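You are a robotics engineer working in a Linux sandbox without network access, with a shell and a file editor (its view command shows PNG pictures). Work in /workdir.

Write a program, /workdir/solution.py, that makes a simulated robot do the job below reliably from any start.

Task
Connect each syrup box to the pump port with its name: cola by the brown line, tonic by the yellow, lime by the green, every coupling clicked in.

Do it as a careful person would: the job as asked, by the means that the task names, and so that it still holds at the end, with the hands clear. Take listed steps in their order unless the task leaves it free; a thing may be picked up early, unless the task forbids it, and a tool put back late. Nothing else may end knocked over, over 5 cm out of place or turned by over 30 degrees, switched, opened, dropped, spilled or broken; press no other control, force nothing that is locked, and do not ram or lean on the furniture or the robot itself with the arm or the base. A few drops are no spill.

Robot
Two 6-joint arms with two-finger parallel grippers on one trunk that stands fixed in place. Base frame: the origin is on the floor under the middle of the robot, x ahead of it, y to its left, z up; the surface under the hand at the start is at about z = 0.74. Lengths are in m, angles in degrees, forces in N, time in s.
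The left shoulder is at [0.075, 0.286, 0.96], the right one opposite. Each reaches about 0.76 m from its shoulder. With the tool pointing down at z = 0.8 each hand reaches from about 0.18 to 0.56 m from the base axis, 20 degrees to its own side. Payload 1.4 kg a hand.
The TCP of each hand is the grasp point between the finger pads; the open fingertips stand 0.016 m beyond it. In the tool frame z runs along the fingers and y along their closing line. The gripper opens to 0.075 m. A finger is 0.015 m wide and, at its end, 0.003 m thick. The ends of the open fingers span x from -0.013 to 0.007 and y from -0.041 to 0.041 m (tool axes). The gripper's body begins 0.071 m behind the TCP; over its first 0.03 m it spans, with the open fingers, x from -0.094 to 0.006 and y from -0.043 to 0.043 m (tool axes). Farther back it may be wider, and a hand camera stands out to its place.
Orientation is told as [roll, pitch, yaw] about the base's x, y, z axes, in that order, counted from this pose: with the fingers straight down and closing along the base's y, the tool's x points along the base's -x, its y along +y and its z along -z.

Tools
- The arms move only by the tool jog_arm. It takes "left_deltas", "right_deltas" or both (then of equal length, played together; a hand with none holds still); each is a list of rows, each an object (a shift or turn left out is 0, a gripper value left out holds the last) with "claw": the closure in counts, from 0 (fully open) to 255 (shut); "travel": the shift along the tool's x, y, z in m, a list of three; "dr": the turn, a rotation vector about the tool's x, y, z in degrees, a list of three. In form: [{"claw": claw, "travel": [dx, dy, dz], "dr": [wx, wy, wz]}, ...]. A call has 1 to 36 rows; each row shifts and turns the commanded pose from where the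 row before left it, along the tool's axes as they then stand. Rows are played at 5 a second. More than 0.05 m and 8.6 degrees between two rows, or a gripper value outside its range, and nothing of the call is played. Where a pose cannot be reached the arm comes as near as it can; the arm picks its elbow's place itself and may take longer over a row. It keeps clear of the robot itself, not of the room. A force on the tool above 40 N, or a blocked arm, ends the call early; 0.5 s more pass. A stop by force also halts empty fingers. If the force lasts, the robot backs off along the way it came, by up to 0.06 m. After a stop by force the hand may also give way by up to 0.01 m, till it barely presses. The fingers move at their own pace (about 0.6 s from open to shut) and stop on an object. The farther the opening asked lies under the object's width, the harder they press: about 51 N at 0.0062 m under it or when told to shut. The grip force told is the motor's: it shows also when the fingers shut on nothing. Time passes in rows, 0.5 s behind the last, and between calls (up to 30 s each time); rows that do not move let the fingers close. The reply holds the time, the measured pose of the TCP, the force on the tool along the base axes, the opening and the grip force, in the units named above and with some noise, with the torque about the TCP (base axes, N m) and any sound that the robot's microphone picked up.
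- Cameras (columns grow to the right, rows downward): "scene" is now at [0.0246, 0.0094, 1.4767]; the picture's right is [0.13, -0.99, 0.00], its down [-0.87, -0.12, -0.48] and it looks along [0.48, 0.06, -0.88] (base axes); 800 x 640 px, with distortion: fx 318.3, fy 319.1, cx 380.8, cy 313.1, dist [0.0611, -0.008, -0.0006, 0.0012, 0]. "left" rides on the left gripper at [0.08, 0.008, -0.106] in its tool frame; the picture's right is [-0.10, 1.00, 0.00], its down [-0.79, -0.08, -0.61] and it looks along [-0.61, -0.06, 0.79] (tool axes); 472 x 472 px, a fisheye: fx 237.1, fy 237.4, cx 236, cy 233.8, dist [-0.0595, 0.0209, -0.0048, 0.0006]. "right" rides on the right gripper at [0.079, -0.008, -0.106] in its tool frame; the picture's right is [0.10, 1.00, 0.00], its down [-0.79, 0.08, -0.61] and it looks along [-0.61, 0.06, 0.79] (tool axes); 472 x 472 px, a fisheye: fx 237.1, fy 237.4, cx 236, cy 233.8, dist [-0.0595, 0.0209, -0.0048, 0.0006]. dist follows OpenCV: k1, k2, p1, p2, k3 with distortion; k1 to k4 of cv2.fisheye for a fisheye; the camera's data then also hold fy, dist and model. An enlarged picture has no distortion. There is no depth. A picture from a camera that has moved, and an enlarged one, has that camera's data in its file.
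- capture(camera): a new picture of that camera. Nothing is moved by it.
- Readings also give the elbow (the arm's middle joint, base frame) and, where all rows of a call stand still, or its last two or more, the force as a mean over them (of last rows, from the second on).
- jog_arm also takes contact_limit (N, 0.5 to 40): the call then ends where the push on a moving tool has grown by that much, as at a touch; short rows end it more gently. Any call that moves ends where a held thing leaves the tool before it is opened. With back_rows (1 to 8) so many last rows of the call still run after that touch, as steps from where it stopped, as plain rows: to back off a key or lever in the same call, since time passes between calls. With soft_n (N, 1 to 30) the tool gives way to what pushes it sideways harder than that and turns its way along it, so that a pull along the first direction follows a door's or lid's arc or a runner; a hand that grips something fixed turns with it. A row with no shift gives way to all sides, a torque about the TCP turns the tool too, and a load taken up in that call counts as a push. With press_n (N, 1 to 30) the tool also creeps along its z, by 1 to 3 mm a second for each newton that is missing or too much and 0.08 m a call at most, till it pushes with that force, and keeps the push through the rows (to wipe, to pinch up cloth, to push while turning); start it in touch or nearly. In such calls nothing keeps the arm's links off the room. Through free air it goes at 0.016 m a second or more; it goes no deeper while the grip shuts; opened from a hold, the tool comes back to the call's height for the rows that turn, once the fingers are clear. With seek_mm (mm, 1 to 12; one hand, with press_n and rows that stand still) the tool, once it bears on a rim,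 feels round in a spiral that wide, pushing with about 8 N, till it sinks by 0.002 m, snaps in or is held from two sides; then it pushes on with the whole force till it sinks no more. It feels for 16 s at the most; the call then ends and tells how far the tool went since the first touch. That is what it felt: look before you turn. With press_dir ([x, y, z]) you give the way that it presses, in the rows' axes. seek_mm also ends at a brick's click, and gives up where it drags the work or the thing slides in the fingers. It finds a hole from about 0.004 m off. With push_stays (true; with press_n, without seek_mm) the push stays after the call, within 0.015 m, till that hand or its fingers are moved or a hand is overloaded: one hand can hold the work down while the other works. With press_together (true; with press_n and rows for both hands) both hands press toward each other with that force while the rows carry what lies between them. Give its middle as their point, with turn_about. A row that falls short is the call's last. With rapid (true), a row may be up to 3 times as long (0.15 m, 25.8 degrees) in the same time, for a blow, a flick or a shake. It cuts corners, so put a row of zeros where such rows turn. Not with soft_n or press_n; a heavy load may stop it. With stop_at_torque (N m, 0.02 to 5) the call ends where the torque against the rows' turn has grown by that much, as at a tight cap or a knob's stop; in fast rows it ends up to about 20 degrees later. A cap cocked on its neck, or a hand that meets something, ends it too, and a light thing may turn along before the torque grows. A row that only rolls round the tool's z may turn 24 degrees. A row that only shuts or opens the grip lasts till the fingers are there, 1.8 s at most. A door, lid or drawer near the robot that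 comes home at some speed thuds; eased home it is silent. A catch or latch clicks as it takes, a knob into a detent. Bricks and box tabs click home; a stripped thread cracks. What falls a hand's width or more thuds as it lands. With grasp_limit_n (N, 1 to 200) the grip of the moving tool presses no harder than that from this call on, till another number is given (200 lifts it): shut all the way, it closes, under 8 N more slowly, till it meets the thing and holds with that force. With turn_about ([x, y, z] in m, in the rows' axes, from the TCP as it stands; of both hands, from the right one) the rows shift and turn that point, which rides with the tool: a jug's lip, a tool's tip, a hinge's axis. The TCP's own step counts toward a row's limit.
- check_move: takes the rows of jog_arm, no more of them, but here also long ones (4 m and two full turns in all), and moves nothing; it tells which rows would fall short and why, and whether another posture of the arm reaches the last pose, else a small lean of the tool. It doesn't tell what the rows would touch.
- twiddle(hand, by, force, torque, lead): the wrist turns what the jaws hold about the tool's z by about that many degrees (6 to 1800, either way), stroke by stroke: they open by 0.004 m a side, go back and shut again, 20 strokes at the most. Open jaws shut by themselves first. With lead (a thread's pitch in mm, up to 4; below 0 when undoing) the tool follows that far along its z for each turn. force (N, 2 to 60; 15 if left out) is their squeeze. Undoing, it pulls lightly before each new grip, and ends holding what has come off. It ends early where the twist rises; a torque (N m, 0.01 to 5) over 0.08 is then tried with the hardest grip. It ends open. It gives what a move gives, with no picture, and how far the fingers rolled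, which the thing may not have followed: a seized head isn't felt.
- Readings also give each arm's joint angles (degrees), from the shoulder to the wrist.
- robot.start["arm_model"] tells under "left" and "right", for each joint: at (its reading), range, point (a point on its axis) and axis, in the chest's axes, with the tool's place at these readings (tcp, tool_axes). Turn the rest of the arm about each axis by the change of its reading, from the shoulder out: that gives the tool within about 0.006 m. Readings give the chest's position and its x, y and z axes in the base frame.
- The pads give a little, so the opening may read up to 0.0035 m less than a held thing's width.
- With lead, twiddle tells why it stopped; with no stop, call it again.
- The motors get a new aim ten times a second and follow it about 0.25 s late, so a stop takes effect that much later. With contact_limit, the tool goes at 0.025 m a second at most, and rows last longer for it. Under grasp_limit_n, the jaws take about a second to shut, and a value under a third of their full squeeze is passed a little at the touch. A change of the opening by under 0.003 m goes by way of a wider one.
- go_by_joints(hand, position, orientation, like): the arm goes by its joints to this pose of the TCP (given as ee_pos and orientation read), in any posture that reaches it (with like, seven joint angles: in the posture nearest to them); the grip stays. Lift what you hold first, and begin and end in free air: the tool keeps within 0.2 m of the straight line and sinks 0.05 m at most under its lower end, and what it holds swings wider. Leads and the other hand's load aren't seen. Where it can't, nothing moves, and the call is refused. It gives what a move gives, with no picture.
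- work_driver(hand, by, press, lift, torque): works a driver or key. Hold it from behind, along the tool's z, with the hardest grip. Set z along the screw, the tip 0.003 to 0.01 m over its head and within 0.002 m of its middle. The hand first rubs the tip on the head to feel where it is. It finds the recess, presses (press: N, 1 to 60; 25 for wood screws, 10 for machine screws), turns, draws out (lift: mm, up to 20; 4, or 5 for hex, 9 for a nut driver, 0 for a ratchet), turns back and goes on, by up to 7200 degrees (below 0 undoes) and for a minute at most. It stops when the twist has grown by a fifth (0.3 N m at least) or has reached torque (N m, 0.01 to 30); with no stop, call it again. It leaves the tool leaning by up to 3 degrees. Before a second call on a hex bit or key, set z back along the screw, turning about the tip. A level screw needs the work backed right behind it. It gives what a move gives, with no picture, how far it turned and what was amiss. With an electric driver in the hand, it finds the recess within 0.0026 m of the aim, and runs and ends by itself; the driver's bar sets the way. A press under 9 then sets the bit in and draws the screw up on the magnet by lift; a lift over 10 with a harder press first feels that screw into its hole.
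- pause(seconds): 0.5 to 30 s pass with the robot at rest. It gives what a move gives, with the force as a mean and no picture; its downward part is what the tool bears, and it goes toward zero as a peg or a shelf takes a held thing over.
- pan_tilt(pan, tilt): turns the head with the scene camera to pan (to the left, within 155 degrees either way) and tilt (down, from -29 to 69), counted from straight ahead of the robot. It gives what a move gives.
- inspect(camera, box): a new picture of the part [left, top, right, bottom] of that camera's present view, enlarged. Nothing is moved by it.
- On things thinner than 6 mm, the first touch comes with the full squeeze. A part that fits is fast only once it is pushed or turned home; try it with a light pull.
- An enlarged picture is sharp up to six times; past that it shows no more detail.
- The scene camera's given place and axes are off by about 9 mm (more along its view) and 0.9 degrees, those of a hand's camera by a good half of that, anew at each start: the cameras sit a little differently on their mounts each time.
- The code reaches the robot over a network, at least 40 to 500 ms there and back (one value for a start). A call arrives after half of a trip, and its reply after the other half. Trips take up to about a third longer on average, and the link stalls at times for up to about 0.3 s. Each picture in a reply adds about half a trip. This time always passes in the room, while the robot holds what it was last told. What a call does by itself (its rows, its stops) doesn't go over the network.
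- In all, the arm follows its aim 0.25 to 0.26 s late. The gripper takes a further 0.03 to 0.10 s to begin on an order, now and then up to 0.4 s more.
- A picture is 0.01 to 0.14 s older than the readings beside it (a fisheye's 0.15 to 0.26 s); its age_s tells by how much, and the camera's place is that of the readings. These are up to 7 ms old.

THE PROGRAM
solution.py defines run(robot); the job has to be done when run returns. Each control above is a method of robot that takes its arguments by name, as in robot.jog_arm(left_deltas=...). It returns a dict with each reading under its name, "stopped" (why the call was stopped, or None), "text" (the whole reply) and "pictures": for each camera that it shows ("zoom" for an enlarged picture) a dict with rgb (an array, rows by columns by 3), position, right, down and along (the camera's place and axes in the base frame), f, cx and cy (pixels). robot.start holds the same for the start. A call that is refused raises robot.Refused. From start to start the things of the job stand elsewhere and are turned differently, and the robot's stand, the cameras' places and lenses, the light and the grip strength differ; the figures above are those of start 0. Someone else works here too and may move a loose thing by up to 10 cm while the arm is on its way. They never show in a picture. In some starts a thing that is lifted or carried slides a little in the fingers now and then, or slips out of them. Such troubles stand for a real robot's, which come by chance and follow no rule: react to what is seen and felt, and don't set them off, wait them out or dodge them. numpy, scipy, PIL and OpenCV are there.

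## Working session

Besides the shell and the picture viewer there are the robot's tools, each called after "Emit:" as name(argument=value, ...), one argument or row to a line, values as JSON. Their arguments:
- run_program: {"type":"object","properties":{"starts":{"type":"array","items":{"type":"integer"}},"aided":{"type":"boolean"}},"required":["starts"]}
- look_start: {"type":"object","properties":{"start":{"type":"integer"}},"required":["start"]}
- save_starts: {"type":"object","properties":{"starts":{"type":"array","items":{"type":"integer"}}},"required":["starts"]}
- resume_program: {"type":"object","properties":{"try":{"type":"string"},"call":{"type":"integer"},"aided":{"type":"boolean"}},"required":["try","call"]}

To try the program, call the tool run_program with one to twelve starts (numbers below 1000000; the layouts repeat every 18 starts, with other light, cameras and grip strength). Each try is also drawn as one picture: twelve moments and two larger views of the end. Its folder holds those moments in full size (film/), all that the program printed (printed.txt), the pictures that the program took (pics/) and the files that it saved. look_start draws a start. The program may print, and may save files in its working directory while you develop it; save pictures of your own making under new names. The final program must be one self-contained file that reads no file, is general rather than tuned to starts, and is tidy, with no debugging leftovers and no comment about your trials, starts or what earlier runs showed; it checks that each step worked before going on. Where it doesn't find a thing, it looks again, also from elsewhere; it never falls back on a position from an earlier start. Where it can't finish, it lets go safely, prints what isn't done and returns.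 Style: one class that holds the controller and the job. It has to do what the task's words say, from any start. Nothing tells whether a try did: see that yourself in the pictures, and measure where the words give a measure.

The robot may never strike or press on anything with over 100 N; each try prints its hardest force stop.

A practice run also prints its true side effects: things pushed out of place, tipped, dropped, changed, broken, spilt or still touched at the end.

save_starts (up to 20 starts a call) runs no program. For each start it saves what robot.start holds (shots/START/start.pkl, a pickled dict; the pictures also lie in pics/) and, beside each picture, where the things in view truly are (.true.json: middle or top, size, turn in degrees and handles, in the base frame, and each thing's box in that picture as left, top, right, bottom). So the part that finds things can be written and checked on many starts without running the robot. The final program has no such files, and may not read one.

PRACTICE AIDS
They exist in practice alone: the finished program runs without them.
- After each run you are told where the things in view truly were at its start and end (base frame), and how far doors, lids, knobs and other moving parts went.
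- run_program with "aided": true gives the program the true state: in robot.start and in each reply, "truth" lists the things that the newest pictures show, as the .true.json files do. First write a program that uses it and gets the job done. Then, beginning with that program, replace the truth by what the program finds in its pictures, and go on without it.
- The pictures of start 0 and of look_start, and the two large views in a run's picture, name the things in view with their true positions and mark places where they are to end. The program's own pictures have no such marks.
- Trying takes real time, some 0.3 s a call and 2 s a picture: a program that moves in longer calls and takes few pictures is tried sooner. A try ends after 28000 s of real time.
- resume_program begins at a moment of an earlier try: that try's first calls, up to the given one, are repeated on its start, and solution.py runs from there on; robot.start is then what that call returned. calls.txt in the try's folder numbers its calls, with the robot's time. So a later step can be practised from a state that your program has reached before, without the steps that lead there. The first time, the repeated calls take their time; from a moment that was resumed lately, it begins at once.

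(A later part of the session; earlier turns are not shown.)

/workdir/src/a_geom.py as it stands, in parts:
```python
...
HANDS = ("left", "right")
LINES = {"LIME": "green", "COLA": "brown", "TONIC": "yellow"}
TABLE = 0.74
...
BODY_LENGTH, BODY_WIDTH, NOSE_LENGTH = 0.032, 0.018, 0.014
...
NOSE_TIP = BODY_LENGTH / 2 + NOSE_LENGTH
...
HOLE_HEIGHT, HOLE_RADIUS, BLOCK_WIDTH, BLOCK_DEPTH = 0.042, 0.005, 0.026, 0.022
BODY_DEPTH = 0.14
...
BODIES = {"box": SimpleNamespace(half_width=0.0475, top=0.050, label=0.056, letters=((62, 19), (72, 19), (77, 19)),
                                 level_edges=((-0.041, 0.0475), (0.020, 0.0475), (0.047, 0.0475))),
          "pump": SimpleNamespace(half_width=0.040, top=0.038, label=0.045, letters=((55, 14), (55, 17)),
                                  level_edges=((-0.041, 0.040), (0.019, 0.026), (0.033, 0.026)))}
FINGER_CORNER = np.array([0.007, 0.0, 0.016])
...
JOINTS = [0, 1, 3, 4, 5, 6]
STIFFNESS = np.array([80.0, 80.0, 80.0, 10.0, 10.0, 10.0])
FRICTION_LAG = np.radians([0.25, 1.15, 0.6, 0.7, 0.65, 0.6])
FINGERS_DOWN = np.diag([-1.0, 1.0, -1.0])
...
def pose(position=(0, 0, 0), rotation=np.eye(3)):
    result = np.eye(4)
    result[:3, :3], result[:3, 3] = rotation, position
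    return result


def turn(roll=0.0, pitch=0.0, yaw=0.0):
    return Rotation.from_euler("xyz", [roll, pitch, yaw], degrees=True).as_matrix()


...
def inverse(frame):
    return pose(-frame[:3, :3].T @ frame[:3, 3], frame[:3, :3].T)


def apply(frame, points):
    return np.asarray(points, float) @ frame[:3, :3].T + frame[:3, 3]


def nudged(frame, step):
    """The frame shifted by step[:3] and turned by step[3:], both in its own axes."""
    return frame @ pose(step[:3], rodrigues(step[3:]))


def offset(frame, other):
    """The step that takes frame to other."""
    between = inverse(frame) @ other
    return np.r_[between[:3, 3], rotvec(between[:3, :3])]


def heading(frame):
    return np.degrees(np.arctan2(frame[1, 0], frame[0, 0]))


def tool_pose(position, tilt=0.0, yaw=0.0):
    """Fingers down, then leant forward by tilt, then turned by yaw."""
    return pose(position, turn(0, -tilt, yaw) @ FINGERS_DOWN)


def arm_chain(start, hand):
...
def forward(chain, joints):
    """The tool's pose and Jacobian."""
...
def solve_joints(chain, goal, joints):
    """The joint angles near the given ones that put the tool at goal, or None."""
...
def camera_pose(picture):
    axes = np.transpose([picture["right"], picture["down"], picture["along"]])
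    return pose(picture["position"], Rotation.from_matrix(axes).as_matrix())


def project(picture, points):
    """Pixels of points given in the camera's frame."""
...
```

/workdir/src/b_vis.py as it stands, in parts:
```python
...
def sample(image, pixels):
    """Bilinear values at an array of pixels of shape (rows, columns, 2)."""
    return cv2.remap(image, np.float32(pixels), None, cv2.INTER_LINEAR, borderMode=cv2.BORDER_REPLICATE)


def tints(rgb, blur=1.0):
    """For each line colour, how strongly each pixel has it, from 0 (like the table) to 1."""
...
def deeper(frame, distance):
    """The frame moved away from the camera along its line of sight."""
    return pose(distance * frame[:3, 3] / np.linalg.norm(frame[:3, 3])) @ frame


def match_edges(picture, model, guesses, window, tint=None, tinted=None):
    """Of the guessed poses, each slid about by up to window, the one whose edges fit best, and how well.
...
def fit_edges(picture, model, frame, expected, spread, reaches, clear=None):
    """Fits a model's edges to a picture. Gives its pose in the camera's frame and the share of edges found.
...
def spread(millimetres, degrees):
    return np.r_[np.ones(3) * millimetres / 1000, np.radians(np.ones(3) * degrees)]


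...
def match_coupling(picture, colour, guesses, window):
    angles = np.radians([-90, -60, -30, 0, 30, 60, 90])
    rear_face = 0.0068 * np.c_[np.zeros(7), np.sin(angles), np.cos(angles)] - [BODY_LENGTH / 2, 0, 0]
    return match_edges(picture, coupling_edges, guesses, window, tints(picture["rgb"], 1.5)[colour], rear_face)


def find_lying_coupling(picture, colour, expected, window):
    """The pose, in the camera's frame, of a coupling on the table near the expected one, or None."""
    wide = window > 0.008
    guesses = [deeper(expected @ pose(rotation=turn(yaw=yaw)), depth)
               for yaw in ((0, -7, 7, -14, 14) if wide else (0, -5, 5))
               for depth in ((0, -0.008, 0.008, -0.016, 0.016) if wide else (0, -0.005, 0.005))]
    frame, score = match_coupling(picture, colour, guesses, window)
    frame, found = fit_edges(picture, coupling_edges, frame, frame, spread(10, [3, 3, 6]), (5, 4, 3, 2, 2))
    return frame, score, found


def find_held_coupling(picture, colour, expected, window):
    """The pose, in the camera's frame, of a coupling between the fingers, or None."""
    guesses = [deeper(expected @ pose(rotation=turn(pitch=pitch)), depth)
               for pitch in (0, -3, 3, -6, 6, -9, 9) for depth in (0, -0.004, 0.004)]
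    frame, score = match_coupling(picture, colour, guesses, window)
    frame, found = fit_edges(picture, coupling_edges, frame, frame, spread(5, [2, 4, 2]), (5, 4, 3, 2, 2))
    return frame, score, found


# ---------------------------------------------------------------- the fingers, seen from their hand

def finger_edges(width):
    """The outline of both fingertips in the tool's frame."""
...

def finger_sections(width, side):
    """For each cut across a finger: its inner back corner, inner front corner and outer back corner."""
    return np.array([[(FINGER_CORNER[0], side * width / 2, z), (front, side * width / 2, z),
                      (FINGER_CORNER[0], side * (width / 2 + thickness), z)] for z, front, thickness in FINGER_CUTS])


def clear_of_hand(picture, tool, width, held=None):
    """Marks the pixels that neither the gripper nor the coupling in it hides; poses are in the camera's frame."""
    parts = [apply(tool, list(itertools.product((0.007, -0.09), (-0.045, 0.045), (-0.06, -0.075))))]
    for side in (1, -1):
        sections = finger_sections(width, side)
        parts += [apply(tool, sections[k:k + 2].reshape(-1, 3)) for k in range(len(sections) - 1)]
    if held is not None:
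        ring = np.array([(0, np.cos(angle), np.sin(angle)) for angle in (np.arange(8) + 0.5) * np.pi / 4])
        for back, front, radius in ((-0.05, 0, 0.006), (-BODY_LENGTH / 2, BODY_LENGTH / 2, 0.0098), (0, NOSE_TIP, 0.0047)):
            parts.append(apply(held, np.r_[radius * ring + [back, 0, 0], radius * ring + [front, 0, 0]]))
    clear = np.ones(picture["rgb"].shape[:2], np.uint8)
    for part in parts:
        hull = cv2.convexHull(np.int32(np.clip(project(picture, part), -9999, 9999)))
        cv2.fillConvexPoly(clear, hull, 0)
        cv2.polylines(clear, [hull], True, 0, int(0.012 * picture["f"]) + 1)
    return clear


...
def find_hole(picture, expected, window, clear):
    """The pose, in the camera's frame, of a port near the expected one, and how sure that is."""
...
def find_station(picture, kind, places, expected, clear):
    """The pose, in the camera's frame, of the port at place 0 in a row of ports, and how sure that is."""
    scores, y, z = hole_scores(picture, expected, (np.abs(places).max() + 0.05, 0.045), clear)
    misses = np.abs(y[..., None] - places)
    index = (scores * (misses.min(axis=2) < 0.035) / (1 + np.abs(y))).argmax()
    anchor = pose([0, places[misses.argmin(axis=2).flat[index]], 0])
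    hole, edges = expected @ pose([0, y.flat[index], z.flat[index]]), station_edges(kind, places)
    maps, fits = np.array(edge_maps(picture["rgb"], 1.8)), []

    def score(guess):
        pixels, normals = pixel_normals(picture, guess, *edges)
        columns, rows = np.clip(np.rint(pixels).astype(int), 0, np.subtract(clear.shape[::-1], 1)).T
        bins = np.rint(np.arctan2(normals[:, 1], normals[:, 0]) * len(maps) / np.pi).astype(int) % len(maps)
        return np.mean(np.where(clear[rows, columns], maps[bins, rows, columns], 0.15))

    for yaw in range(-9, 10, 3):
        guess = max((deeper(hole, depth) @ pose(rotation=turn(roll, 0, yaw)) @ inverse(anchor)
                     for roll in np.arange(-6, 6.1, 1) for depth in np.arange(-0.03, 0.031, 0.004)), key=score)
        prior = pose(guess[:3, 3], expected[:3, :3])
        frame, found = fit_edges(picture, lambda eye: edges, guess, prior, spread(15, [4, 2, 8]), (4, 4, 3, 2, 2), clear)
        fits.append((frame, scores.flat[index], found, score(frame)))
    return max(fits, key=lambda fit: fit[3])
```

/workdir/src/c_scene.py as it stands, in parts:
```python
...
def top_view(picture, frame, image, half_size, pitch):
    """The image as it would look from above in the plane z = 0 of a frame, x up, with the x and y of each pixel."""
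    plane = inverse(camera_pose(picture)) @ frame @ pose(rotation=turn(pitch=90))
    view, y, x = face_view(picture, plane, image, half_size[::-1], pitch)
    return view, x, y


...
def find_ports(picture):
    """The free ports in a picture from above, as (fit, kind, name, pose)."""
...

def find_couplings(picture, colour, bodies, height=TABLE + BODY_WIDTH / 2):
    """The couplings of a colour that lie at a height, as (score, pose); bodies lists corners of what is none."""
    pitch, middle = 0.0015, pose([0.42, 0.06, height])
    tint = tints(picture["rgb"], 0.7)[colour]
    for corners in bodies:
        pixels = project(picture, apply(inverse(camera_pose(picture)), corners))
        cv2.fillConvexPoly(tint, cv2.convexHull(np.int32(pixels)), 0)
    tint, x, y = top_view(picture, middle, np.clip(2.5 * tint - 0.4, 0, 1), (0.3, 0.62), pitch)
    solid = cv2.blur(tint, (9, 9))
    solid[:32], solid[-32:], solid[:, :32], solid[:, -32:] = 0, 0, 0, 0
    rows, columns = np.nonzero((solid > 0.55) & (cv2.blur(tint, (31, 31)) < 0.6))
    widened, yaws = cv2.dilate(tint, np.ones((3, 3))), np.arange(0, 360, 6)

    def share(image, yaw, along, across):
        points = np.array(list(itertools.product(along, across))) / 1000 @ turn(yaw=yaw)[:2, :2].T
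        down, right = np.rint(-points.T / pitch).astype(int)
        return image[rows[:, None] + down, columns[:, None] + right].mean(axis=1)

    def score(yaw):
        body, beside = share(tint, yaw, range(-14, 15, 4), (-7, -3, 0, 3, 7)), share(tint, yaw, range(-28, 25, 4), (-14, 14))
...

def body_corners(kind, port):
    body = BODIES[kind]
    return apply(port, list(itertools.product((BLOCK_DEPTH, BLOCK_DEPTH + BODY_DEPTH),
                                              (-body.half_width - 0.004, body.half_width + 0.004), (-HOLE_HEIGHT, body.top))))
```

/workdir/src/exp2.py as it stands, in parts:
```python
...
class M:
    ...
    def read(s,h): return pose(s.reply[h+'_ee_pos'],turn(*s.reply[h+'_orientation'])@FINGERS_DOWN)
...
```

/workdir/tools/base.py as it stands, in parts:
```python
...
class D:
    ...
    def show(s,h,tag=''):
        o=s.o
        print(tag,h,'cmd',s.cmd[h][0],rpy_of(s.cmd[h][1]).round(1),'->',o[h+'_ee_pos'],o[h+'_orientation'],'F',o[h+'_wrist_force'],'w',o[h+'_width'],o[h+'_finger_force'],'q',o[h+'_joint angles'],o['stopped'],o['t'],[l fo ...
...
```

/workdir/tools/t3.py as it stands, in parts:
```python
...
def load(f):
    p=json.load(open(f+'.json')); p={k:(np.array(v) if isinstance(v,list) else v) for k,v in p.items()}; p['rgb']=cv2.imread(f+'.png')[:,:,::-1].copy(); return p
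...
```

```bash
cd /workdir; cat > tools/t10.py <<'EOF'
exec(open('tools/lib.py').read())
S=pickle.load(open('shots/0/start.pkl','rb'))
ch={h:arm_chain(S,h) for h in HANDS}; seed={h:np.radians(S[h+'_joint angles'])[JOINTS] for h in HANDS}
seed={h:solve_joints(ch[h],tool_pose([.33,.2 if h=='left' else -.2,.85],20),seed[h]) for h in HANDS}
def grip(tilt,x=-.005):
    R=tool_pose([0,0,0],tilt)[:3,:3]; return pose(np.array([x,0,-.006])-R@FINGER_CORNER,R)
def marg(h,T):
    q=solve_joints(ch[h],T,seed[h])
    if q is None: return ' none '
    m=np.degrees(np.minimum(q-ch[h].limits[:,0],ch[h].limits[:,1]-q)); return '%4.0f/%d'%(m.min(),m.argmin()+1)
for h in HANDS:
  for tilt in (15,22,30,36):
    print(h,tilt,'ports')
    for x in (.46,.49,.52,.54):
        print('  ',x,[marg(h,pose([x-.016,y,.782])@grip(tilt)) for y in ((0,.05,.1,.2,.3,.36) if h=='left' else (-.29,-.2,-.1,-.05,0,.05,.085))])
print(np.degrees(seed['left']),np.degrees(seed['right']), ch['left'].points)
EOF
python3 tools/t10.py
```

```text
left 15 ports
   0.46 ['  42/4', '  49/4', '  54/4', '  61/4', '  63/4', '  62/4']
   0.49 ['  37/4', '  45/4', '  50/4', '  57/4', '  59/4', '  58/4']
   0.52 ['  29/4', '  39/4', '  45/4', '  52/4', '  55/4', '  54/4']
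   0.54 [' none ', '  33/4', '  41/4', '  49/4', '  51/4', '  50/4']
left 22 ports
   0.46 ['  53/4', '  60/4', '  65/4', '  62/3', '  57/3', '  59/3']
   0.49 ['  49/4', '  56/4', '  61/4', '  68/4', '  66/3', '  67/3']
   0.52 ['  44/4', '  52/4', '  57/4', '  65/4', '  67/4', '  66/4']
   0.54 ['  39/4', '  48/4', '  54/4', '  62/4', '  64/4', '  63/4']
left 30 ports
   0.46 ['  65/4', '  70/5', '  64/3', '  52/3', '  47/3', '  49/3']
   0.49 ['  62/4', '  69/4', '  72/3', '  59/3', '  55/3', '  57/3']
   0.52 ['  58/4', '  66/4', '  71/4', '  68/3', '  64/3', '  65/3']
   0.54 ['  55/4', '  63/4', '  69/4', '  74/3', '  70/3', '  71/3']
left 36 ports
   0.46 ['  64/5', '  66/3', '  57/3', '  45/3', '  40/3', '  42/3']
   0.49 ['  65/5', '  68/5', '  64/3', '  52/3', '  48/3', '  50/3']
   0.52 ['  66/5', '  69/5', '  72/5', '  60/3', '  56/3', '  58/3']
   0.54 ['  66/2', '  70/5', '  73/5', '  66/3', '  62/3', '  63/3']
right 15 ports
   0.46 ['  63/4', '  61/4', '  54/4', '  49/4', '  42/4', '  33/4', '  19/4']
   0.49 ['  59/4', '  57/4', '  50/4', '  45/4', '  37/4', '  23/4', ' none ']
   0.52 ['  54/4', '  52/4', '  45/4', '  39/4', '  28/4', ' none ', ' none ']
   0.54 ['  51/4', '  49/4', '  41/4', '  33/4', ' none ', ' none ', ' none ']
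right 22 ports
   0.46 ['  58/3', '  62/3', '  65/4', '  60/4', '  53/4', '  45/4', '  36/4']
   0.49 ['  66/3', '  68/4', '  61/4', '  56/4', '  49/4', '  39/4', '  27/3']
   0.52 ['  67/4', '  65/4', '  57/4', '  52/4', '  44/4', '  30/4', ' none ']
   0.54 ['  64/4', '  62/4', '  54/4', '  48/4', '  39/4', ' none ', ' none ']
right 30 ports
   0.46 ['  48/3', '  52/3', '  64/3', '  71/5', '  65/4', '  57/4', '  50/4']
   0.49 ['  56/3', '  60/3', '  72/3', '  69/4', '  62/4', '  53/4', '  45/4']
   0.52 ['  64/3', '  68/3', '  71/4', '  66/4', '  58/4', '  49/4', '  35/3']
   0.54 ['  70/3', '  74/3', '  69/4', '  63/4', '  55/4', '  44/3', ' none ']
right 36 ports
   0.46 ['  41/3', '  45/3', '  57/3', '  66/3', '  64/5', '  62/5', '  59/4']
   0.49 ['  48/3', '  52/3', '  64/3', '  68/5', '  65/5', '  63/4', '  56/4']
   0.52 ['  56/3', '  60/3', '  72/5', '  69/5', '  66/5', '  60/4', '  51/3']
   0.54 ['  62/3', '  66/3', '  73/5', '  70/5', '  66/2', '  57/4', '  41/3']
[ 21.4547   3.1731 132.1372  25.9719  97.1924  20.2957] [ 21.4517   3.2314 132.0939  25.9504  97.1761  20.2493] [[0.0601 0.3001 0.919 ]
 [0.0748 0.2865 0.9599]
 [0.1211 0.2438 1.2163]
 [0.3057 0.0733 1.2389]
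 [0.3351 0.0462 1.1651]
 [0.3064 0.0731 1.1296]]
```

```bash
cd /workdir; df -h . | tail -1; cat runs/009_start0/calls.txt | head -30 | cut -c1-220; grep -h -i -E "reach|snap|block" runs/*/printed.txt | cut -c1-400 | sort | uniq | head -12; python3 -c "
import pickle
S=pickle.load(open('shots/0/start.pkl','rb')); print(S.keys()); print({k:v for k,v in S['pictures']['left'].items() if k!='rgb'})"
```

```text
/dev/vda        252G  1.7G   80G   3% /
1 2.9 s jog_arm
2 4.8 s jog_arm
3 5.1 s capture
4 5.5 s inspect
5 9.8 s jog_arm
6 10.1 s inspect
7 13.2 s jog_arm
8 13.3 s inspect
9 16.0 s jog_arm
10 17.8 s jog_arm
11 21.5 s jog_arm
12 21.6 s inspect
13 24.2 s jog_arm
14 24.5 s inspect
15 26.5 s jog_arm
16 28.2 s jog_arm
17 29.8 s jog_arm
18 31.6 s jog_arm
19 31.7 s inspect
20 33.6 s jog_arm
21 35.5 s jog_arm
22 37.5 s jog_arm
23 39.5 s jog_arm
24 41.5 s jog_arm
25 41.8 s inspect
26 45.5 s jog_arm
27 48.1 s jog_arm
28 48.4 s inspect
29 49.8 s jog_arm
30 51.2 s jog_arm
   ! 121.8 ['right hand out of reach, approached as far as the arm can: row 12 (row 12: joint 6 at its end (1 is at the shoulder); short by 0.008 m and 3.0 degrees)']
   ! 52.7 ['heard: snap', 'stops so far: 1', 'stopped in row 6 (left hand): the arm was blocked; the commanded pose is now the measured one']
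   ! 62.4 ['stops so far: 1', 'stopped in row 3 (left hand): the arm was blocked; the commanded pose is now the measured one']
   ! 65.9 ['stops so far: 2', 'stopped in row 11 (left hand): the arm was blocked; the commanded pose is now the measured one']
   ! 69.6 ['stops so far: 3', 'stopped in row 12 (left hand): the arm was blocked; the commanded pose is now the measured one']
   ! 75.6 ['heard: snap', 'stops so far: 4', 'stopped in row 15 (left hand): the arm was blocked; the commanded pose is now the measured one']
  reach d [  0.5  -5.2   6.6 -11.3   4.2   2.2] err [ 0.11 -0.35  0.23  0.3  -0.03 -0.1 ] [-1.9  0.3  1.2]
  reach d [  0.8  -5.4   5.9 -10.1   4.3   2.6] err [ 0.18  0.26 -0.5   0.67  0.15  0.47] [-0.7 -1.1 -0.2]
  reach d [  4.9  -9.7  23.8 -32.3  12.    2. ] err [-0.08 -0.05  0.   -0.43  0.14 -0.39] [ 1.9 -0.1  1.1]
  reach d [ -2.5  -8.9  15.6 -18.5  -8.  -20.5] err [ 0.03  0.41 -0.29  0.09 -0.2  -0.45] [ 0.  -0.6 -1.7]
  reach d [ 0.   0.2 -0.5  0.5  0.   0.3] err [-0.07  0.13  0.31 -0.29 -0.07  0.17] [-0.8  0.9 -2.1]
  reach d [ 0.  -0.9  1.6 -0.7 -0.1  0.2] err [-0.13 -0.31  0.16 -0.27 -0.17 -0.14] [ 1.  -0.1  1.8]
dict_keys(['stopped', 'text', 't', 'left_ee_pos', 'left_orientation', 'left_wrist_force', 'left_ft_torque', 'left_width', 'left_finger_force', 'left_joint angles', 'left_elbow', 'right_ee_pos', 'right_orientation', 'right_wrist_force', 'right_ft_torque', 'right_width', 'right_finger_force', 'right_joint angles', 'right_elbow', 'chest position', 'chest axes', 'head pan, tilt', 'pictures', 'arm_model'])
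{'position': array([0.1851, 0.0835, 1.1037]), 'right': array([0.1085, 0.9941, 0.0036]), 'down': array([ 0.7789, -0.0873,  0.6211]), 'along': array([ 0.6178, -0.0647, -0.7837]), 'f': 237.1, 'cx': 236.0, 'cy': 233.8, 'fy': 237.4, 'dist': array([-0.0595,  0.0209, -0.0048,  0.0006]), 'model': 'fisheye', 'age_s': 0.188}
```

```bash
cd /workdir; python3 - <<'EOF'
s=open('src/b_vis.py').read()
old=s[s.index('def find_lying_coupling'):s.index('# ---------------------------------------------------------------- the fingers')]
new='''def find_lying_coupling(picture, colour, expected, window):
    """The pose, in the camera's frame, of a coupling on the table near the expected one, or None."""
    wide = window > 0.01
    guesses = [deeper(expected @ pose(rotation=turn(yaw=yaw)), depth)
               for yaw in ((0, -7, 7, -14, 14) if wide else (0, -5, 5))
               for depth in ((0, -0.012, 0.012, -0.024, 0.024) if wide else (0, -0.005, 0.005))]
    frame, score = match_coupling(picture, colour, guesses, window)
    frame, found = fit_edges(picture, coupling_edges, frame, frame, spread(10, [3, 3, 6]), (5, 4, 3, 2, 2))
    return frame, score, found


def find_held_coupling(picture, colour, expected, window):
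    """The pose, in the camera's frame, of a coupling between the fingers, or None."""
    guesses = [deeper(expected @ pose(rotation=turn(pitch=pitch)), depth)
               for pitch in (range(-9, 10, 3) if window < 0.008 else range(-28, 29, 4)) for depth in (0, -0.8 * window, 0.8 * window)]
    frame, score = match_coupling(picture, colour, guesses, window)
    frame, found = fit_edges(picture, coupling_edges, frame, frame, spread(5, [2, 4, 2]), (5, 4, 3, 2, 2))
    return frame, score, found


'''
s=s.replace(old,new)
s=s.replace('''def finger_sections(width, side):''','''def find_fingers(picture, expected, width):
    """The pose of the tool in its camera's frame, and the share of the fingers' outline found."""
    guesses = [deeper(expected, depth) for depth in np.arange(-0.012, 0.0121, 0.002)]
    frame, score = match_edges(picture, lambda eye: finger_edges(width), guesses, 0.008)
    frame, found = fit_edges(picture, lambda eye: finger_edges(width), frame, frame, spread(5, 0.3), (4, 3, 2, 2))
    return frame, score, found


def finger_sections(width, side):''')
s=s.replace('''    clear = np.ones(picture["rgb"].shape[:2], np.uint8)
''','''    clear = np.pad(np.ones(np.subtract(picture["rgb"].shape[:2], 2), np.uint8), 1)
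''')
s=s.replace("spread(15, [4, 2, 8]), (4, 4, 3, 2, 2), clear)","spread(15, [4, 2, 3]), (4, 4, 3, 2, 2), clear)")
open('src/b_vis.py','w').write(s)
s=open('src/c_scene.py').read()
s=s[:s.index('def body_corners')]
s=s.replace('''def find_couplings(picture, colour, bodies, height=TABLE + BODY_WIDTH / 2):
    """The couplings of a colour that lie at a height, as (score, pose); bodies lists corners of what is none."""
    pitch, middle = 0.0015, pose([0.42, 0.06, height])
    tint = tints(picture["rgb"], 0.7)[colour]
    for corners in bodies:
        pixels = project(picture, apply(inverse(camera_pose(picture)), corners))
        cv2.fillConvexPoly(tint, cv2.convexHull(np.int32(pixels)), 0)
    tint, x, y = top_view(picture, middle, np.clip(2.5 * tint - 0.4, 0, 1), (0.3, 0.62), pitch)
''','''def line_images(picture, solids):
    """For each colour, where the picture shows it outside the solids."""
    images = {colour: np.clip(2.5 * tint - 0.4, 0, 1) for colour, tint in tints(picture["rgb"], 0.7).items()}
    for image, (frame, low, high) in itertools.product(images.values(), solids):
        pixels = project(picture, apply(inverse(camera_pose(picture)) @ frame, list(itertools.product(*zip(low, high)))))
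        cv2.fillConvexPoly(image, cv2.convexHull(np.int32(pixels)), 0)
    return images


def values_at(picture, image, points):
    """The image's values where the picture shows points of the base frame."""
    return sample(image, [project(picture, apply(inverse(camera_pose(picture)), points))])[0]


def find_couplings(picture, image):
    """The couplings that lie on the table in the image of one colour, as (score, pose), the likeliest first."""
    pitch, middle = 0.0015, pose([0.42, 0.06, TABLE + BODY_WIDTH / 2])
    tint, x, y = top_view(picture, middle, image, (0.3, 0.62), pitch)
''')
s=s.replace('''    widened, yaws =''','''    if not len(rows):
        return []
    widened, yaws =''')
s+='''def lined_up(ports):
    """The poses of a row of ports, turned alike so that they face across the row."""
    places = np.array([port[:3, 3] for port in ports])
    yaw = -np.degrees(np.arctan(np.polyfit(places[:, 1], places[:, 0], 1)[0]))
    return [pose(place, turn(yaw=yaw)) for place in places]


# ---------------------------------------------------------------- room for the hand

def port_solids(kind, port, plugged):
    """The body behind a port, its block and any coupling in it, each as (frame, lowest corner, highest corner)."""
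    body, block = BODIES[kind], BLOCK_WIDTH / 2
    side = body.half_width + 0.004
    solids = [(port, (BLOCK_DEPTH, -side, -HOLE_HEIGHT), (BLOCK_DEPTH + BODY_DEPTH, side, body.top)),
              (port, (0, -block, -block), (BLOCK_DEPTH, block, block))]
    return solids + plugged * [(port, (-0.045, -0.012, -0.01), (0, 0.012, 0.01))]


def hand_points(width):
    """Points on the outside of the gripper and its camera, in the tool's frame."""
    fractions = np.linspace(0, 1, 6)[:, None, None, None]
    cuts = np.concatenate([finger_sections(width, side) for side in (1, -1)], axis=1)
    cuts = np.concatenate([cuts, (cuts[:, 1::3] + cuts[:, 2::3]) / 2], axis=1)
    fingers = (cuts[:-1] * fractions + cuts[1:] * (1 - fractions)).reshape(-1, 3)
    body = itertools.product(np.linspace(-0.094, 0.006, 6), (-0.043, 0, 0.043), (-0.071, -0.1))
    camera = itertools.product((0.06, 0.105), (-0.03, 0.03), (-0.09, -0.13))
    return np.vstack([fingers, list(body), list(camera)])


def clearance(points, solids):
    local = [(apply(inverse(frame), points), low, high) for frame, low, high in solids]
    return min(np.maximum(low - inside, inside - high).max(axis=1).min() for inside, low, high in local)


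def make_grip(tilt, roll, skew, play):
    """A way to take a lying coupling: the tool's pose in its frame, the opening, and how it lies in the shut hand.

    The hand leans back by tilt and sideways by roll and stands askew by skew; the closing fingers set the
    coupling straight. play is the room between it and each open finger.
    """
    across = np.radians((skew + 90) % 180 - 90)
    width = BODY_WIDTH / np.cos(across) + 0.02 * abs(np.tan(across)) + 2 * play
    corner = [-0.005 - (30 - max(tilt, 15)) * 0.00027, 0, max(-0.006, (width / 2 + 0.002) * np.sin(np.radians(abs(roll))) - 0.0075)]
    square = tool_pose(corner, tilt) @ pose(-FINGER_CORNER)
    flip = pose(rotation=turn(yaw=skew - np.degrees(across)))
    return SimpleNamespace(tool=pose(rotation=turn(roll, 0, skew)) @ square, width=width, held=inverse(flip @ square),
                           swept=apply(pose(rotation=turn(yaw=skew)), [(x, side * y, 0) for x in (-0.006, 0, 0.006) for side in (1, -1)
                                                                       for y in np.linspace(width / 2 - play + 0.003, width / 2 + 0.006, 5)]),
                           cost=(30 - tilt) / 8 + abs(roll) / 5 + abs(np.degrees(across)) / 8 - 100 * play,
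                           plugs=tilt >= 15 and abs(skew) < 90)
'''
open('src/c_scene.py','w').write(s)
EOF
cat > src/d_job.py <<'EOF'


# ---------------------------------------------------------------- the job

class Setback(Exception):
    """A step did not work, so the coupling has to be tried afresh."""


class LineFitter:
    """Controls the arms and connects the lines, one coupling at a time."""

    HEAD_POSES = ((5, 60), (-20, 64), (30, 64), (5, 45))
    PARKING = {"left": (0.27, 0.46, 0.99), "right": (0.27, -0.42, 0.99)}
    READY = {"left": (0.31, 0.2, 0.9), "right": (0.31, -0.2, 0.9)}
    CARRY_HEIGHT = 0.835
    TRIES = 6

    def __init__(self, robot):
        self.robot, self.reply = robot, robot.start
        self.arms = {hand: self.describe_arm(hand) for hand in HANDS}
        self.arm = self.arms["left"]
        self.head, self.head_picture = None, None
        self.ports, self.plugged = {}, set()
        self.overview, self.lines = None, {}
        self.lying, self.held = None, None

    def describe_arm(self, hand):
        start = self.robot.start
        tool = pose(start[hand + "_ee_pos"], turn(*start[hand + "_orientation"]) @ FINGERS_DOWN)
        chain, lens = arm_chain(start, hand), start["pictures"][hand]
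        seed = solve_joints(chain, tool_pose(self.READY[hand], 20), np.radians(start[hand + "_joint angles"])[JOINTS])
        return SimpleNamespace(hand=hand, chain=chain, seed=seed, aim=tool, lens=lens, lags=np.radians(FRICTION_LAGS),
                               mount=inverse(tool) @ camera_pose(lens), mount_error=None, shift=np.zeros(3))

    # ------------------------------------------------------------ moving the arm at work

    def tool(self):
        return pose(self.reply[self.arm.hand + "_ee_pos"], turn(*self.reply[self.arm.hand + "_orientation"]) @ FINGERS_DOWN)

    def width(self):
        return self.reply[self.arm.hand + "_width"]

    def joints(self, goal):
        joints = solve_joints(self.arm.chain, goal, np.radians(self.reply[self.arm.hand + "_joint angles"])[JOINTS])
        if joints is None:
            raise Setback("a pose was out of reach")
        return joints

    def play(self, poses, width=None, step=0.04, rest=1):
        """Commands the poses in turn, and the opening if one is given. Tells whether a snap was heard."""
        arm, rows = self.arm, []
        for goal in poses:
            start, way = arm.aim, offset(arm.aim, goal)
            count = int(np.ceil(max(np.linalg.norm(way[:3]) / step, np.degrees(np.linalg.norm(way[3:])) / 8, 1)))
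            for fraction in np.arange(1, count + 1) / count:
                change = offset(arm.aim, nudged(start, way * fraction))
                rows.append({"travel": change[:3].tolist(), "dr": np.degrees(change[3:]).tolist()})
                arm.aim = nudged(start, way * fraction)
        rows += [{"travel": [0, 0, 0]} for _ in range(rest)]
        if width is not None:
            rows[0]["claw"] = int(round(255 * (1 - width / FULL_OPENING)))
        snapped = False
        for first in range(0, len(rows), 36):
            self.reply = self.robot.jog_arm(**{arm.hand + "_deltas": rows[first:first + 36]})
            snapped = snapped or "snap" in self.reply["text"]
            if self.reply["stopped"] or "out of reach" in self.reply["text"]:
                arm.aim = self.tool()
                if snapped:
                    break
                raise Setback(self.reply["stopped"] or "a pose was out of reach")
        return snapped

    def command(self, joints):
        low, high = self.arm.chain.limits.T
        return forward(self.arm.chain, np.clip(joints, low + 0.02, high - 0.02))[0]

    def lag(self, change):
        """How far each joint's command has to lead it, for a change of its angle."""
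        backward, onward = self.arm.lags
        return (backward + onward + np.clip(change / np.radians(0.3), -1, 1) * (onward - backward)) / 2

    def reach(self, goal, step=0.012, width=None):
        """Brings the tool itself to goal, allowing for the joints' friction and sag, and learns these anew."""
        before, wanted = self.joints(self.tool()), self.joints(goal)
        aim = self.command(wanted + self.lag(wanted - before))
        self.play([aim], width, step, rest=2)
        after = self.joints(self.tool())
        lags = self.joints(aim) - after
        for joint in np.nonzero(np.abs(after - before) > np.radians(1))[0]:
            known = self.arm.lags[int(after[joint] > before[joint])]
            known[joint] += 0.6 * np.clip(lags[joint] - known[joint], -0.01, 0.01)

    def park(self):
        """Lifts the hand clear and takes it out of the head camera's way."""
        tool, parking = self.tool(), tool_pose(self.PARKING[self.arm.hand])
        if tool[2, 3] < 0.89:
            self.play([pose([min(0.0, 0.4 - tool[0, 3]) / 2, 0, 0.92 - tool[2, 3]]) @ self.arm.aim])
        like = np.insert(np.degrees(solve_joints(self.arm.chain, parking, self.arm.seed)), 2, 0)
        self.reply = self.robot.go_by_joints(hand=self.arm.hand, position=parking[:3, 3].tolist(), orientation=[0, 0, 0], like=like.tolist())
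        self.arm.aim = self.tool() if self.reply["stopped"] else parking

    # ------------------------------------------------------------ looking

    def look_down(self, head, x_range, y_range):
        """An enlarged picture of a part of the table, taken with the head at a pan and tilt."""
        if head != self.head:
            self.reply = self.robot.pan_tilt(pan=head[0], tilt=head[1])
            self.head, self.head_picture = head, self.robot.capture(camera="scene")["pictures"]["scene"]
        picture = self.head_picture
        corners = apply(inverse(camera_pose(picture)), list(itertools.product(x_range, y_range, (TABLE, TABLE + 0.06))))
        pixels = np.clip(project(picture, corners), 0, picture["rgb"].shape[1::-1])
        return self.robot.inspect(camera="scene", box=[int(v) for v in (*pixels.min(axis=0), *pixels.max(axis=0))])["pictures"]["zoom"]

    def look_ahead(self, point, half_size):
        """An enlarged picture from the hand around a point of the tool's frame, and the camera's pose."""
        column, row = project(self.arm.lens, apply(inverse(self.arm.mount), point))[0]
        box = np.clip([column - half_size, row - half_size, column + half_size, row + half_size], 0, self.arm.lens["rgb"].shape[0])
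        picture = self.robot.inspect(camera=self.arm.hand, box=[int(v) for v in box])["pictures"]["zoom"]
        tool, error = self.tool(), np.eye(4) if self.arm.mount_error is None else self.arm.mount_error
        return picture, tool @ inverse(error) @ inverse(tool) @ camera_pose(picture)

    def calibrate(self):
        """Learns from the open fingers where the hand's camera truly sits."""
        self.play([tool_pose(self.READY[self.arm.hand])], FULL_OPENING, rest=2)
        picture, camera = self.look_ahead(FINGER_CORNER, 85)
        expected = inverse(camera) @ self.tool()
        seen, score, found = find_fingers(picture, expected, self.width())
        if found > 0.4:
            self.arm.mount_error = inverse(expected) @ seen

    def survey(self):
        """Finds the free ports and reads their names."""
        for head in self.HEAD_POSES:
            seen = {}
            for y_range in ((-0.05, 0.48), (-0.36, 0.14)):
                for fit, kind, name, port in find_ports(self.look_down(head, (0.42, 0.68), y_range)):
                    if fit > seen.get((kind, name), (0.7,))[0]:
                        seen[kind, name] = (fit, port)
            self.ports.update({key: port for key, (_, port) in seen.items() if key not in self.plugged})
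            if len(self.plugged | set(seen)) == len(BODIES) * len(LINES):
                break
        for kind in BODIES:
            row = [key for key in self.ports if key[0] == kind]
            if len(row) > 1:
                self.ports.update(zip(row, lined_up([self.ports[key] for key in row])))

    def solids(self):
        return [solid for key, port in self.ports.items() for solid in port_solids(key[0], port, key in self.plugged)]

    def partner(self, key):
        return next(kind for kind in BODIES if kind != key[0]), key[1]

    def look_over(self, head):
        self.overview = self.look_down(head, (0.17, 0.66), (-0.45, 0.55))
        self.lines = line_images(self.overview, self.solids())

    def loose_end(self, key):
        """The pose of the coupling on the table that belongs in a port."""
        port, partner = self.ports[key], self.ports[self.partner(key)]
        wanted = 1 if self.partner(key) in self.plugged else 2

        def detour(coupling):
            return np.linalg.norm((coupling - port)[:2, 3]) - np.linalg.norm((coupling - partner)[:2, 3])

        for head, least in zip(self.HEAD_POSES, (0.65, 0.6, 0.45, 0.3)):
            self.look_over(head)
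            ends = [end for score, end in find_couplings(self.overview, self.lines[LINES[key[1]]]) if score > least][:wanted]
            if len(ends) == wanted or ends and detour(ends[0]) < 0:
                return min(ends, key=detour)
        raise Setback("the coupling was not to be seen")

    # ------------------------------------------------------------ taking up and laying down

    def margin(self, arm, goal):
        """By how many degrees all joints stay inside their ranges at a pose of the tool."""
        joints = solve_joints(arm.chain, goal, arm.seed)
        return -180 if joints is None else np.degrees(np.minimum(joints - arm.chain.limits[:, 0], arm.chain.limits[:, 1] - joints).min())

    def clutter(self, points, colours=LINES.values()):
        """The share of the points at which a line lies."""
        return np.max([values_at(self.overview, self.lines[colour], points) for colour in colours], axis=0).mean()

    def choose_grip(self, coupling, port):
        """The arm and grip to take a coupling with; its plugs tells whether it will do for the port."""
        solids, choices = self.solids(), []
        for tilt, roll, skew, flip, play in itertools.product((30, 22, 15, 0), (0, 8, -8, 15, -15), SKEWS, (0, 180), (0.008, 0.004)):
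            grip = make_grip(tilt, roll, skew + flip, play)
            cost = grip.cost + 20 * (not grip.plugs) + 20 * self.clutter(apply(coupling, grip.swept))
            choices += [(cost + 5 * abs(port[1, 3] - self.READY[hand][1]), hand, grip) for hand in HANDS]
        for _, hand, grip in sorted(choices, key=lambda choice: choice[0]):
            arm, tool = self.arms[hand], coupling @ grip.tool
            if clearance(apply(tool, hand_points(grip.width)), solids) > 0.003 and self.margin(arm, tool) > 5 \
                    and (not grip.plugs or self.margin(arm, port @ pose([-BODY_LENGTH / 2, 0, 0]) @ inverse(grip.held)) > 12):
                return arm, grip
        raise Setback("the coupling lay out of reach")

    def locate(self, colour, coupling, window):
        """Sees from the hand where exactly a coupling lies."""
        half_size = 50 + 1000 * window
        picture, camera = self.look_ahead(apply(inverse(self.tool()), coupling[:3, 3]), half_size)
        seen, score, found = find_lying_coupling(picture, colour, inverse(camera) @ coupling, window)
        if score < 0.28 or found < 0.3:
            raise Setback("the coupling was not where it had been seen")
        return camera @ seen

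    def pick(self, colour, coupling, grip):
        """Takes a coupling from the table."""
        if self.arm.mount_error is None:
            self.calibrate()
        self.play([pose([0, 0, height]) @ coupling @ grip.tool for height in (0.12, 0.06)], grip.width, rest=2)
        seen = self.locate(colour, coupling, 0.035)
        self.arm.shift = np.clip((seen - coupling)[:3, 3], -0.015, 0.015)
        for height in (0.024, 0, 0, 0):
            self.reach(pose([0, 0, height]) @ seen @ grip.tool)
            seen = self.locate(colour, seen, 0.008)
            miss = apply(inverse(seen) @ self.tool(), FINGER_CORNER) - apply(grip.tool, FINGER_CORNER)
            if (np.abs(miss) < [0.003, 0.003, 0.0015]).all():
                break
        else:
            if (np.abs(miss) > [0.006, 0.006, 0.004]).any():
                raise Setback("the fingers did not get round the coupling")
        self.play([], 0, rest=6)
        self.lying, self.held = seen, grip.held @ pose(-miss * [1, 0, 1])
        if not 0.0145 < self.width() < 0.0185:
            raise Setback("the fingers did not hold the coupling squarely")

    def lift(self):
        """Draws the held coupling back along its line and up."""
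        back = -0.02 * (self.tool() @ self.held)[:3, 0] * [1, 1, 0]
        rise = self.CARRY_HEIGHT - (self.arm.aim @ self.held)[2, 3]
        return [pose(back + [0, 0, min(rise, 0.015)]) @ self.arm.aim, pose(1.5 * back + [0, 0, rise]) @ self.arm.aim]

    def lay(self, coupling):
        """Puts the held coupling down at a pose."""
        tool = coupling @ inverse(self.held)
        self.play(self.lift() + [pose([0, 0, self.CARRY_HEIGHT - coupling[2, 3]]) @ tool], step=0.025)
        self.reach(pose([0, 0, 0.001]) @ tool)
        self.let_go()

    def let_go(self):
        self.held = None
        self.play([], max(self.width(), 0.018) + 0.012, rest=4)
        self.play([pose([0, 0, 0.04]) @ self.arm.aim @ pose([0, 0, -0.02])], step=0.02, rest=0)

    def better_place(self, key):
        """A free place, in reach, at which the held coupling would point more nearly at its port."""
        port, solids = self.ports[key], self.solids()
        side = np.sign(self.ports[self.partner(key)][1, 3] - port[1, 3])
        away = (90 - side * (heading(self.lying) - heading(port))) % 360 - 90
        others = [colour for name, colour in LINES.items() if name != key[1]]
        outline = np.array(list(itertools.product(np.arange(-0.03, 0.031, 0.005), np.arange(-0.02, 0.021, 0.005), [0])))
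        target, places = apply(port, [-0.13, 0, 0]), []
        for angle, x, y in itertools.product(np.linspace(np.clip(away, -45, 45), away, 5), *2 * [np.arange(-0.08, 0.081, 0.02)]):
            place = pose(self.lying[:3, 3] + [x, y, 0], turn(yaw=heading(port) - side * angle))
            unshifted = pose(-self.arm.shift) @ place
            cost = abs(angle) / 10 + 10 * np.linalg.norm((place[:3, 3] - target)[:2]) + 5 * np.hypot(x, y)
            places.append((cost + 20 * self.clutter(apply(unshifted, outline), others), place, unshifted))
        for _, place, unshifted in sorted(places, key=lambda choice: choice[0]):
            points = np.vstack([apply(unshifted @ inverse(self.held), hand_points(0.03)), apply(unshifted, outline)])
            if clearance(points, solids) > 0.02 and self.margin(self.arm, place @ inverse(self.held)) > 3:
                return place
        return self.lying

    # ------------------------------------------------------------ plugging in

    def before(self, port, gap, rise=0.0):
        """The tool's pose that holds the coupling's nose at a gap in front of a port."""
        return port @ pose([-gap - NOSE_TIP, 0, rise]) @ inverse(self.held)

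    def depth(self, port):
        """How far the held coupling's nose is inside a port."""
        return apply(inverse(port) @ self.tool() @ self.held, [NOSE_TIP, 0, 0])[0]

    def see_held(self, colour):
        """Sees how the coupling lies in the fingers. Gives the picture and the camera's pose."""
        picture, camera = self.look_ahead(FINGER_CORNER - [0.012, 0, 0], 45)
        for window in (0.004, 0.01):
            seen, score, found = find_held_coupling(picture, colour, inverse(camera) @ self.tool() @ self.held, window)
            if score > 0.35 and found > 0.45:
                self.held = inverse(self.tool()) @ camera @ seen
                return picture, camera
        raise Setback("the coupling was not to be seen in the fingers")

    def unhidden(self, picture, camera):
        tool = inverse(camera) @ self.tool()
        return clear_of_hand(picture, tool @ pose([0, self.held[1, 3], 0]), BODY_WIDTH, tool @ self.held)

    def see_station(self, key, port):
        """The pose of a port, from all that the hand sees of it and its neighbours, or None."""
        places = np.array([apply(inverse(self.ports[key]), other[:3, 3])[1] for (kind, _), other in self.ports.items() if kind == key[0]])
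        if key[0] == "pump":
            places = np.round(places / 0.08) * 0.08
        picture, camera = self.look_ahead(apply(inverse(self.tool()), port[:3, 3]), 135)
        seen, hole, found, score = find_station(picture, key[0], places, inverse(camera) @ port, self.unhidden(picture, camera))
        return camera @ seen if hole > 0.55 and found > 0.45 else None

    def find_port(self, key):
        """Carries the coupling in front of its port and sees where that is."""
        port = pose(self.arm.shift) @ self.ports[key]
        self.play(self.lift() + [self.before(port, 0.06, 0.085)], step=0.03, rest=2)
        self.see_held(LINES[key[1]])
        for aside in (0, 0.025, -0.025):
            if aside:
                self.play([self.before(port @ pose([0, aside, 0]), 0.06, 0.085)], rest=2)
            seen = self.see_station(key, port)
            if seen is not None:
                return seen
        raise Setback("the port was not where it had been seen")

    def line_up(self, key, port):
        """Brings the nose close in front of a port, and gives the port's pose as seen from there."""
        self.reach(self.before(port, 0.05), step=0.02)
        seen = self.see_station(key, port)
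        port = port if seen is None else nudged(seen, offset(seen, port) * [0, 0, 0, 0.5, 0.5, 0.5])
        for _ in range(3):
            self.reach(self.before(port, 0.024, -0.002))
            picture, camera = self.see_held(LINES[key[1]])
            seen, score, found = find_hole(picture, inverse(camera) @ port, 0.008, self.unhidden(picture, camera))
            if score > 0.5 and found > 0.5:
                port = camera @ seen
                error = offset(self.before(port, 0.024, -0.002), self.tool())
                if np.linalg.norm(error[:3]) < 0.008 and np.linalg.norm(error[3:]) < np.radians(5):
                    return port
            self.reach(self.before(port, 0.04))
        raise Setback("the hole was not to be seen")

    def bear(self, port, forces, step, depth=None):
        """Pushes the coupling into a port with each of the forces in turn. Tells whether it snapped in."""
        depth = self.depth(port) if depth is None else depth
        joints = self.joints(self.before(port, -depth))
        onward = self.joints(self.before(port, -depth - 0.01)) - joints
        tool, jacobian = forward(self.arm.chain, joints)
        lever = apply(tool @ self.held, [NOSE_TIP, 0, 0]) - tool[:3, 3]
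        give = jacobian.T @ np.r_[port[:3, 0], np.cross(lever, port[:3, 0])] / STIFFNESS
        return self.play([self.command(joints + self.lag(onward * np.sign(force)) + force * give) for force in forces], step=step, rest=2)

    def draw_out(self, port):
        """Pulls lightly at the coupling. Tells whether it came out."""
        for force in (-3, -6, -9):
            self.bear(port, [force], 0.02)
            if self.depth(port) < 0:
                return True
        return False

    def plug(self, key):
        """Pushes the held coupling into its port till it clicks and holds."""
        port = self.find_port(key)
        for _ in range(3):
            port = self.line_up(key, port)
            self.reach(self.before(port, -0.002), step=0.008)
            snapped = self.bear(port, (1, 2, 3, 4), 0.008) or self.bear(port, (6, 8), 0.012)
            for pitch, yaw in ((0, 0), (0, 3), (0, -3), (3, 0), (-3, 0)):
                if snapped or self.depth(port) < 0.004:
                    break
                snapped = self.bear(port @ pose(rotation=turn(0, pitch, yaw)), (10, 13, 16, 19, 22, 24, 24, 18, 12, 6), 0.05, self.depth(port) + 0.005)
            self.bear(port, [0], 0.03)
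            if snapped:
                self.bear(port, (-3, -6), 0.02)
                if self.depth(port) > 0.004:
                    self.bear(port, [0], 0.02)
                    self.plugged.add(key)
                    return self.let_go()
            if not self.draw_out(port):
                raise Setback("the coupling stuck")
        raise Setback("the coupling did not click in")

    # ------------------------------------------------------------ the whole job

    def attempt(self, key):
        coupling = self.loose_end(key)
        self.arm, grip = self.choose_grip(coupling, self.ports[key])
        self.pick(LINES[key[1]], coupling, grip)
        if grip.plugs:
            self.plug(key)
        else:
            self.lay(self.better_place(key))

    def clear_away(self):
        """Puts down what the hand still holds and parks it."""
        try:
            if self.held is not None and self.width() > 0.005 and (self.tool() @ self.held)[2, 3] > self.lying[2, 3] + 0.015:
                self.lay(self.lying)
        except Setback:
            pass
        if self.held is not None:
            self.let_go()
        self.park()

    def connect(self, key):
        for _ in range(self.TRIES):
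            try:
                self.attempt(key)
            except Setback as setback:
                print(f"{key[1]} {key[0]}: {setback}")
            self.clear_away()
            if key in self.plugged:
                return

    def run(self):
        for self.arm in self.arms.values():
            self.play([tool_pose(self.PARKING[self.arm.hand])])
        self.survey()
        order = sorted((key for key in self.ports if self.partner(key) in self.ports),
                       key=lambda key: (key[0] == "box", abs(self.ports[key][1, 3] - np.mean([p[1, 3] for (k, _), p in self.ports.items() if k != key[0]]))))
        for key in order:
            self.connect(key)
        for kind, name in itertools.product(BODIES, LINES):
            if (kind, name) not in self.plugged:
                print(f"Not done: the {LINES[name]} line is not connected to the {name} {kind} port.")


def run(robot):
    LineFitter(robot).run()
EOF
python3 - <<'EOF'
s=open('/workdir/src/a_geom.py').read()
s=s.replace("FRICTION_LAG = np.radians([0.25, 1.15, 0.6, 0.7, 0.65, 0.6])","FRICTION_LAGS = ((-0.4, -1.25, -0.95, -0.8, -0.65, -0.63), (0.3, 1.05, 0.6, 0.8, 0.75, 0.63))\nFULL_OPENING = 0.075\nSKEWS = (0, 8, -8, 16, -16, 24, -24)")
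open('/workdir/src/a_geom.py','w').write(s)
EOF
cat > src/e_dev.py <<'EOF'


# ---- development logging
import pickle, time, traceback
np.set_printoptions(precision=3, suppress=True, linewidth=200)
LOG = open('log.txt', 'w'); REC = []; CUR = [None]
def log(*a): print(*a, file=LOG, flush=True)
def mm(v): return (np.asarray(v) * [1e3, 1e3, 1e3, 57.3, 57.3, 57.3][:len(v)]).round(1)
def ang(f): return Rotation.from_matrix(f[:3, :3]).as_euler('xyz', degrees=True).round(1)
def packed(a):
    if isinstance(a, dict) and 'rgb' in a: return {**a, 'rgb': cv2.imencode('.png', a['rgb'])[1], 'packed': True}
    return a
def wrap_vision(name, show, keep=lambda a: a):
    f = globals()[name]
    def g(*a):
        t0 = time.process_time(); r = f(*a); m = CUR[0]
        REC.append(dict(fn=name, args=[packed(x) for x in keep(a)], out=r, t=m.reply['t'], key=getattr(m, 'key', None), tool=m.tool(), width=m.width(), held=m.held, hand=m.arm.hand))
        log(f'  #{len(REC)-1} {name}', show(a, r), '%.1fs' % (time.process_time() - t0)); return r
    globals()[name] = g
wrap_vision('find_fingers', lambda a, r: (mm(offset(a[1], r[0])), np.round(r[1:], 2)))
wrap_vision('find_lying_coupling', lambda a, r: (a[3], mm(offset(a[2], r[0])), np.round(r[1:], 2)))
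wrap_vision('find_held_coupling', lambda a, r: (a[3], mm(offset(a[2], r[0])), np.round(r[1:], 2)))
wrap_vision('find_hole', lambda a, r: (mm(offset(a[1], r[0])[:3]), np.round(r[1:], 2)))
wrap_vision('find_station', lambda a, r: (mm(offset(a[3], r[0])), np.round(r[1:], 2)))
wrap_vision('find_ports', lambda a, r: [(round(float(f), 2), k, n, p[:2, 3].round(3).tolist()) for f, k, n, p in r if f > .55])
wrap_vision('find_couplings', lambda a, r: [(round(float(s), 2), p[:2, 3].round(3).tolist(), int(heading(p))) for s, p in r[:3]], lambda a: a[:1])
class Dev(LineFitter):
    def play(self, poses, width=None, step=0.04, rest=1):
        try: return super().play(poses, width, step, rest)
        finally:
            extra = [l for l in self.reply['text'].split('\n') if not l.startswith(('left_', 'right_', 't:', 'chest', 'head', 'stops so')) and 'joints allow' not in l]
            if extra: log('   !', self.reply['t'], extra)
            if width == 0: log('  grip', self.width(), self.reply[self.arm.hand + '_finger_force'])
    def reach(self, goal, step=0.012, width=None):
        super().reach(goal, step, width); log('    reach err', mm((self.tool() - goal)[:3, 3]), 't', self.reply['t'])
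    def bear(self, port, forces, step, depth=None):
        r = super().bear(port, forces, step, depth); c = inverse(port) @ self.tool() @ self.held
        log('    bear', max(forces, key=abs), 'tip', mm(apply(c, [NOSE_TIP, 0, 0])), ang(c), 'SNAP' * r); return r
    def choose_grip(self, coupling, port):
        t0 = time.process_time(); arm, g = super().choose_grip(coupling, port)
        log('  grip choice', arm.hand, 'rpy', ang(g.tool @ pose(rotation=FINGERS_DOWN)), 'w %.3f' % g.width, g.plugs, 'clutter %.2f' % self.clutter(apply(coupling, g.swept)), 'margin %.0f' % self.margin(arm, coupling @ g.tool), '%.1fs' % (time.process_time() - t0)); return arm, g
    def attempt(self, key):
        self.key = key; log('==', key, 't', self.reply['t']); self.count = getattr(self, 'count', 0) + 1
        try: super().attempt(key)
        except Setback as e: log('  SETBACK', e, 't', self.reply['t']); raise
    def lay(self, c): log('  lay', c[:3, 3], heading(c)); super().lay(c)
def run(robot):
    m = CUR[0] = Dev(robot)
    try: m.run()
    except Exception: log(traceback.format_exc()); print(traceback.format_exc()[-600:])
    finally: pickle.dump(REC, open('rec.pkl', 'wb')); print('attempts', getattr(m, 'count', 0), 'plugged', len(m.plugged), 't', m.reply['t'])
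EOF
cat > build.sh <<'EOF'
#!/bin/sh
cd /workdir; cat src/a_geom.py > solution.py; printf '\n\n' >> solution.py; cat src/b_vis.py src/c_scene.py src/d_job.py >> solution.py
[ "$1" = final ] || cat src/e_dev.py >> solution.py
python3 -m py_compile solution.py; rm -rf __pycache__
EOF
chmod +x build.sh; ./build.sh
```

```text
(no output)
```

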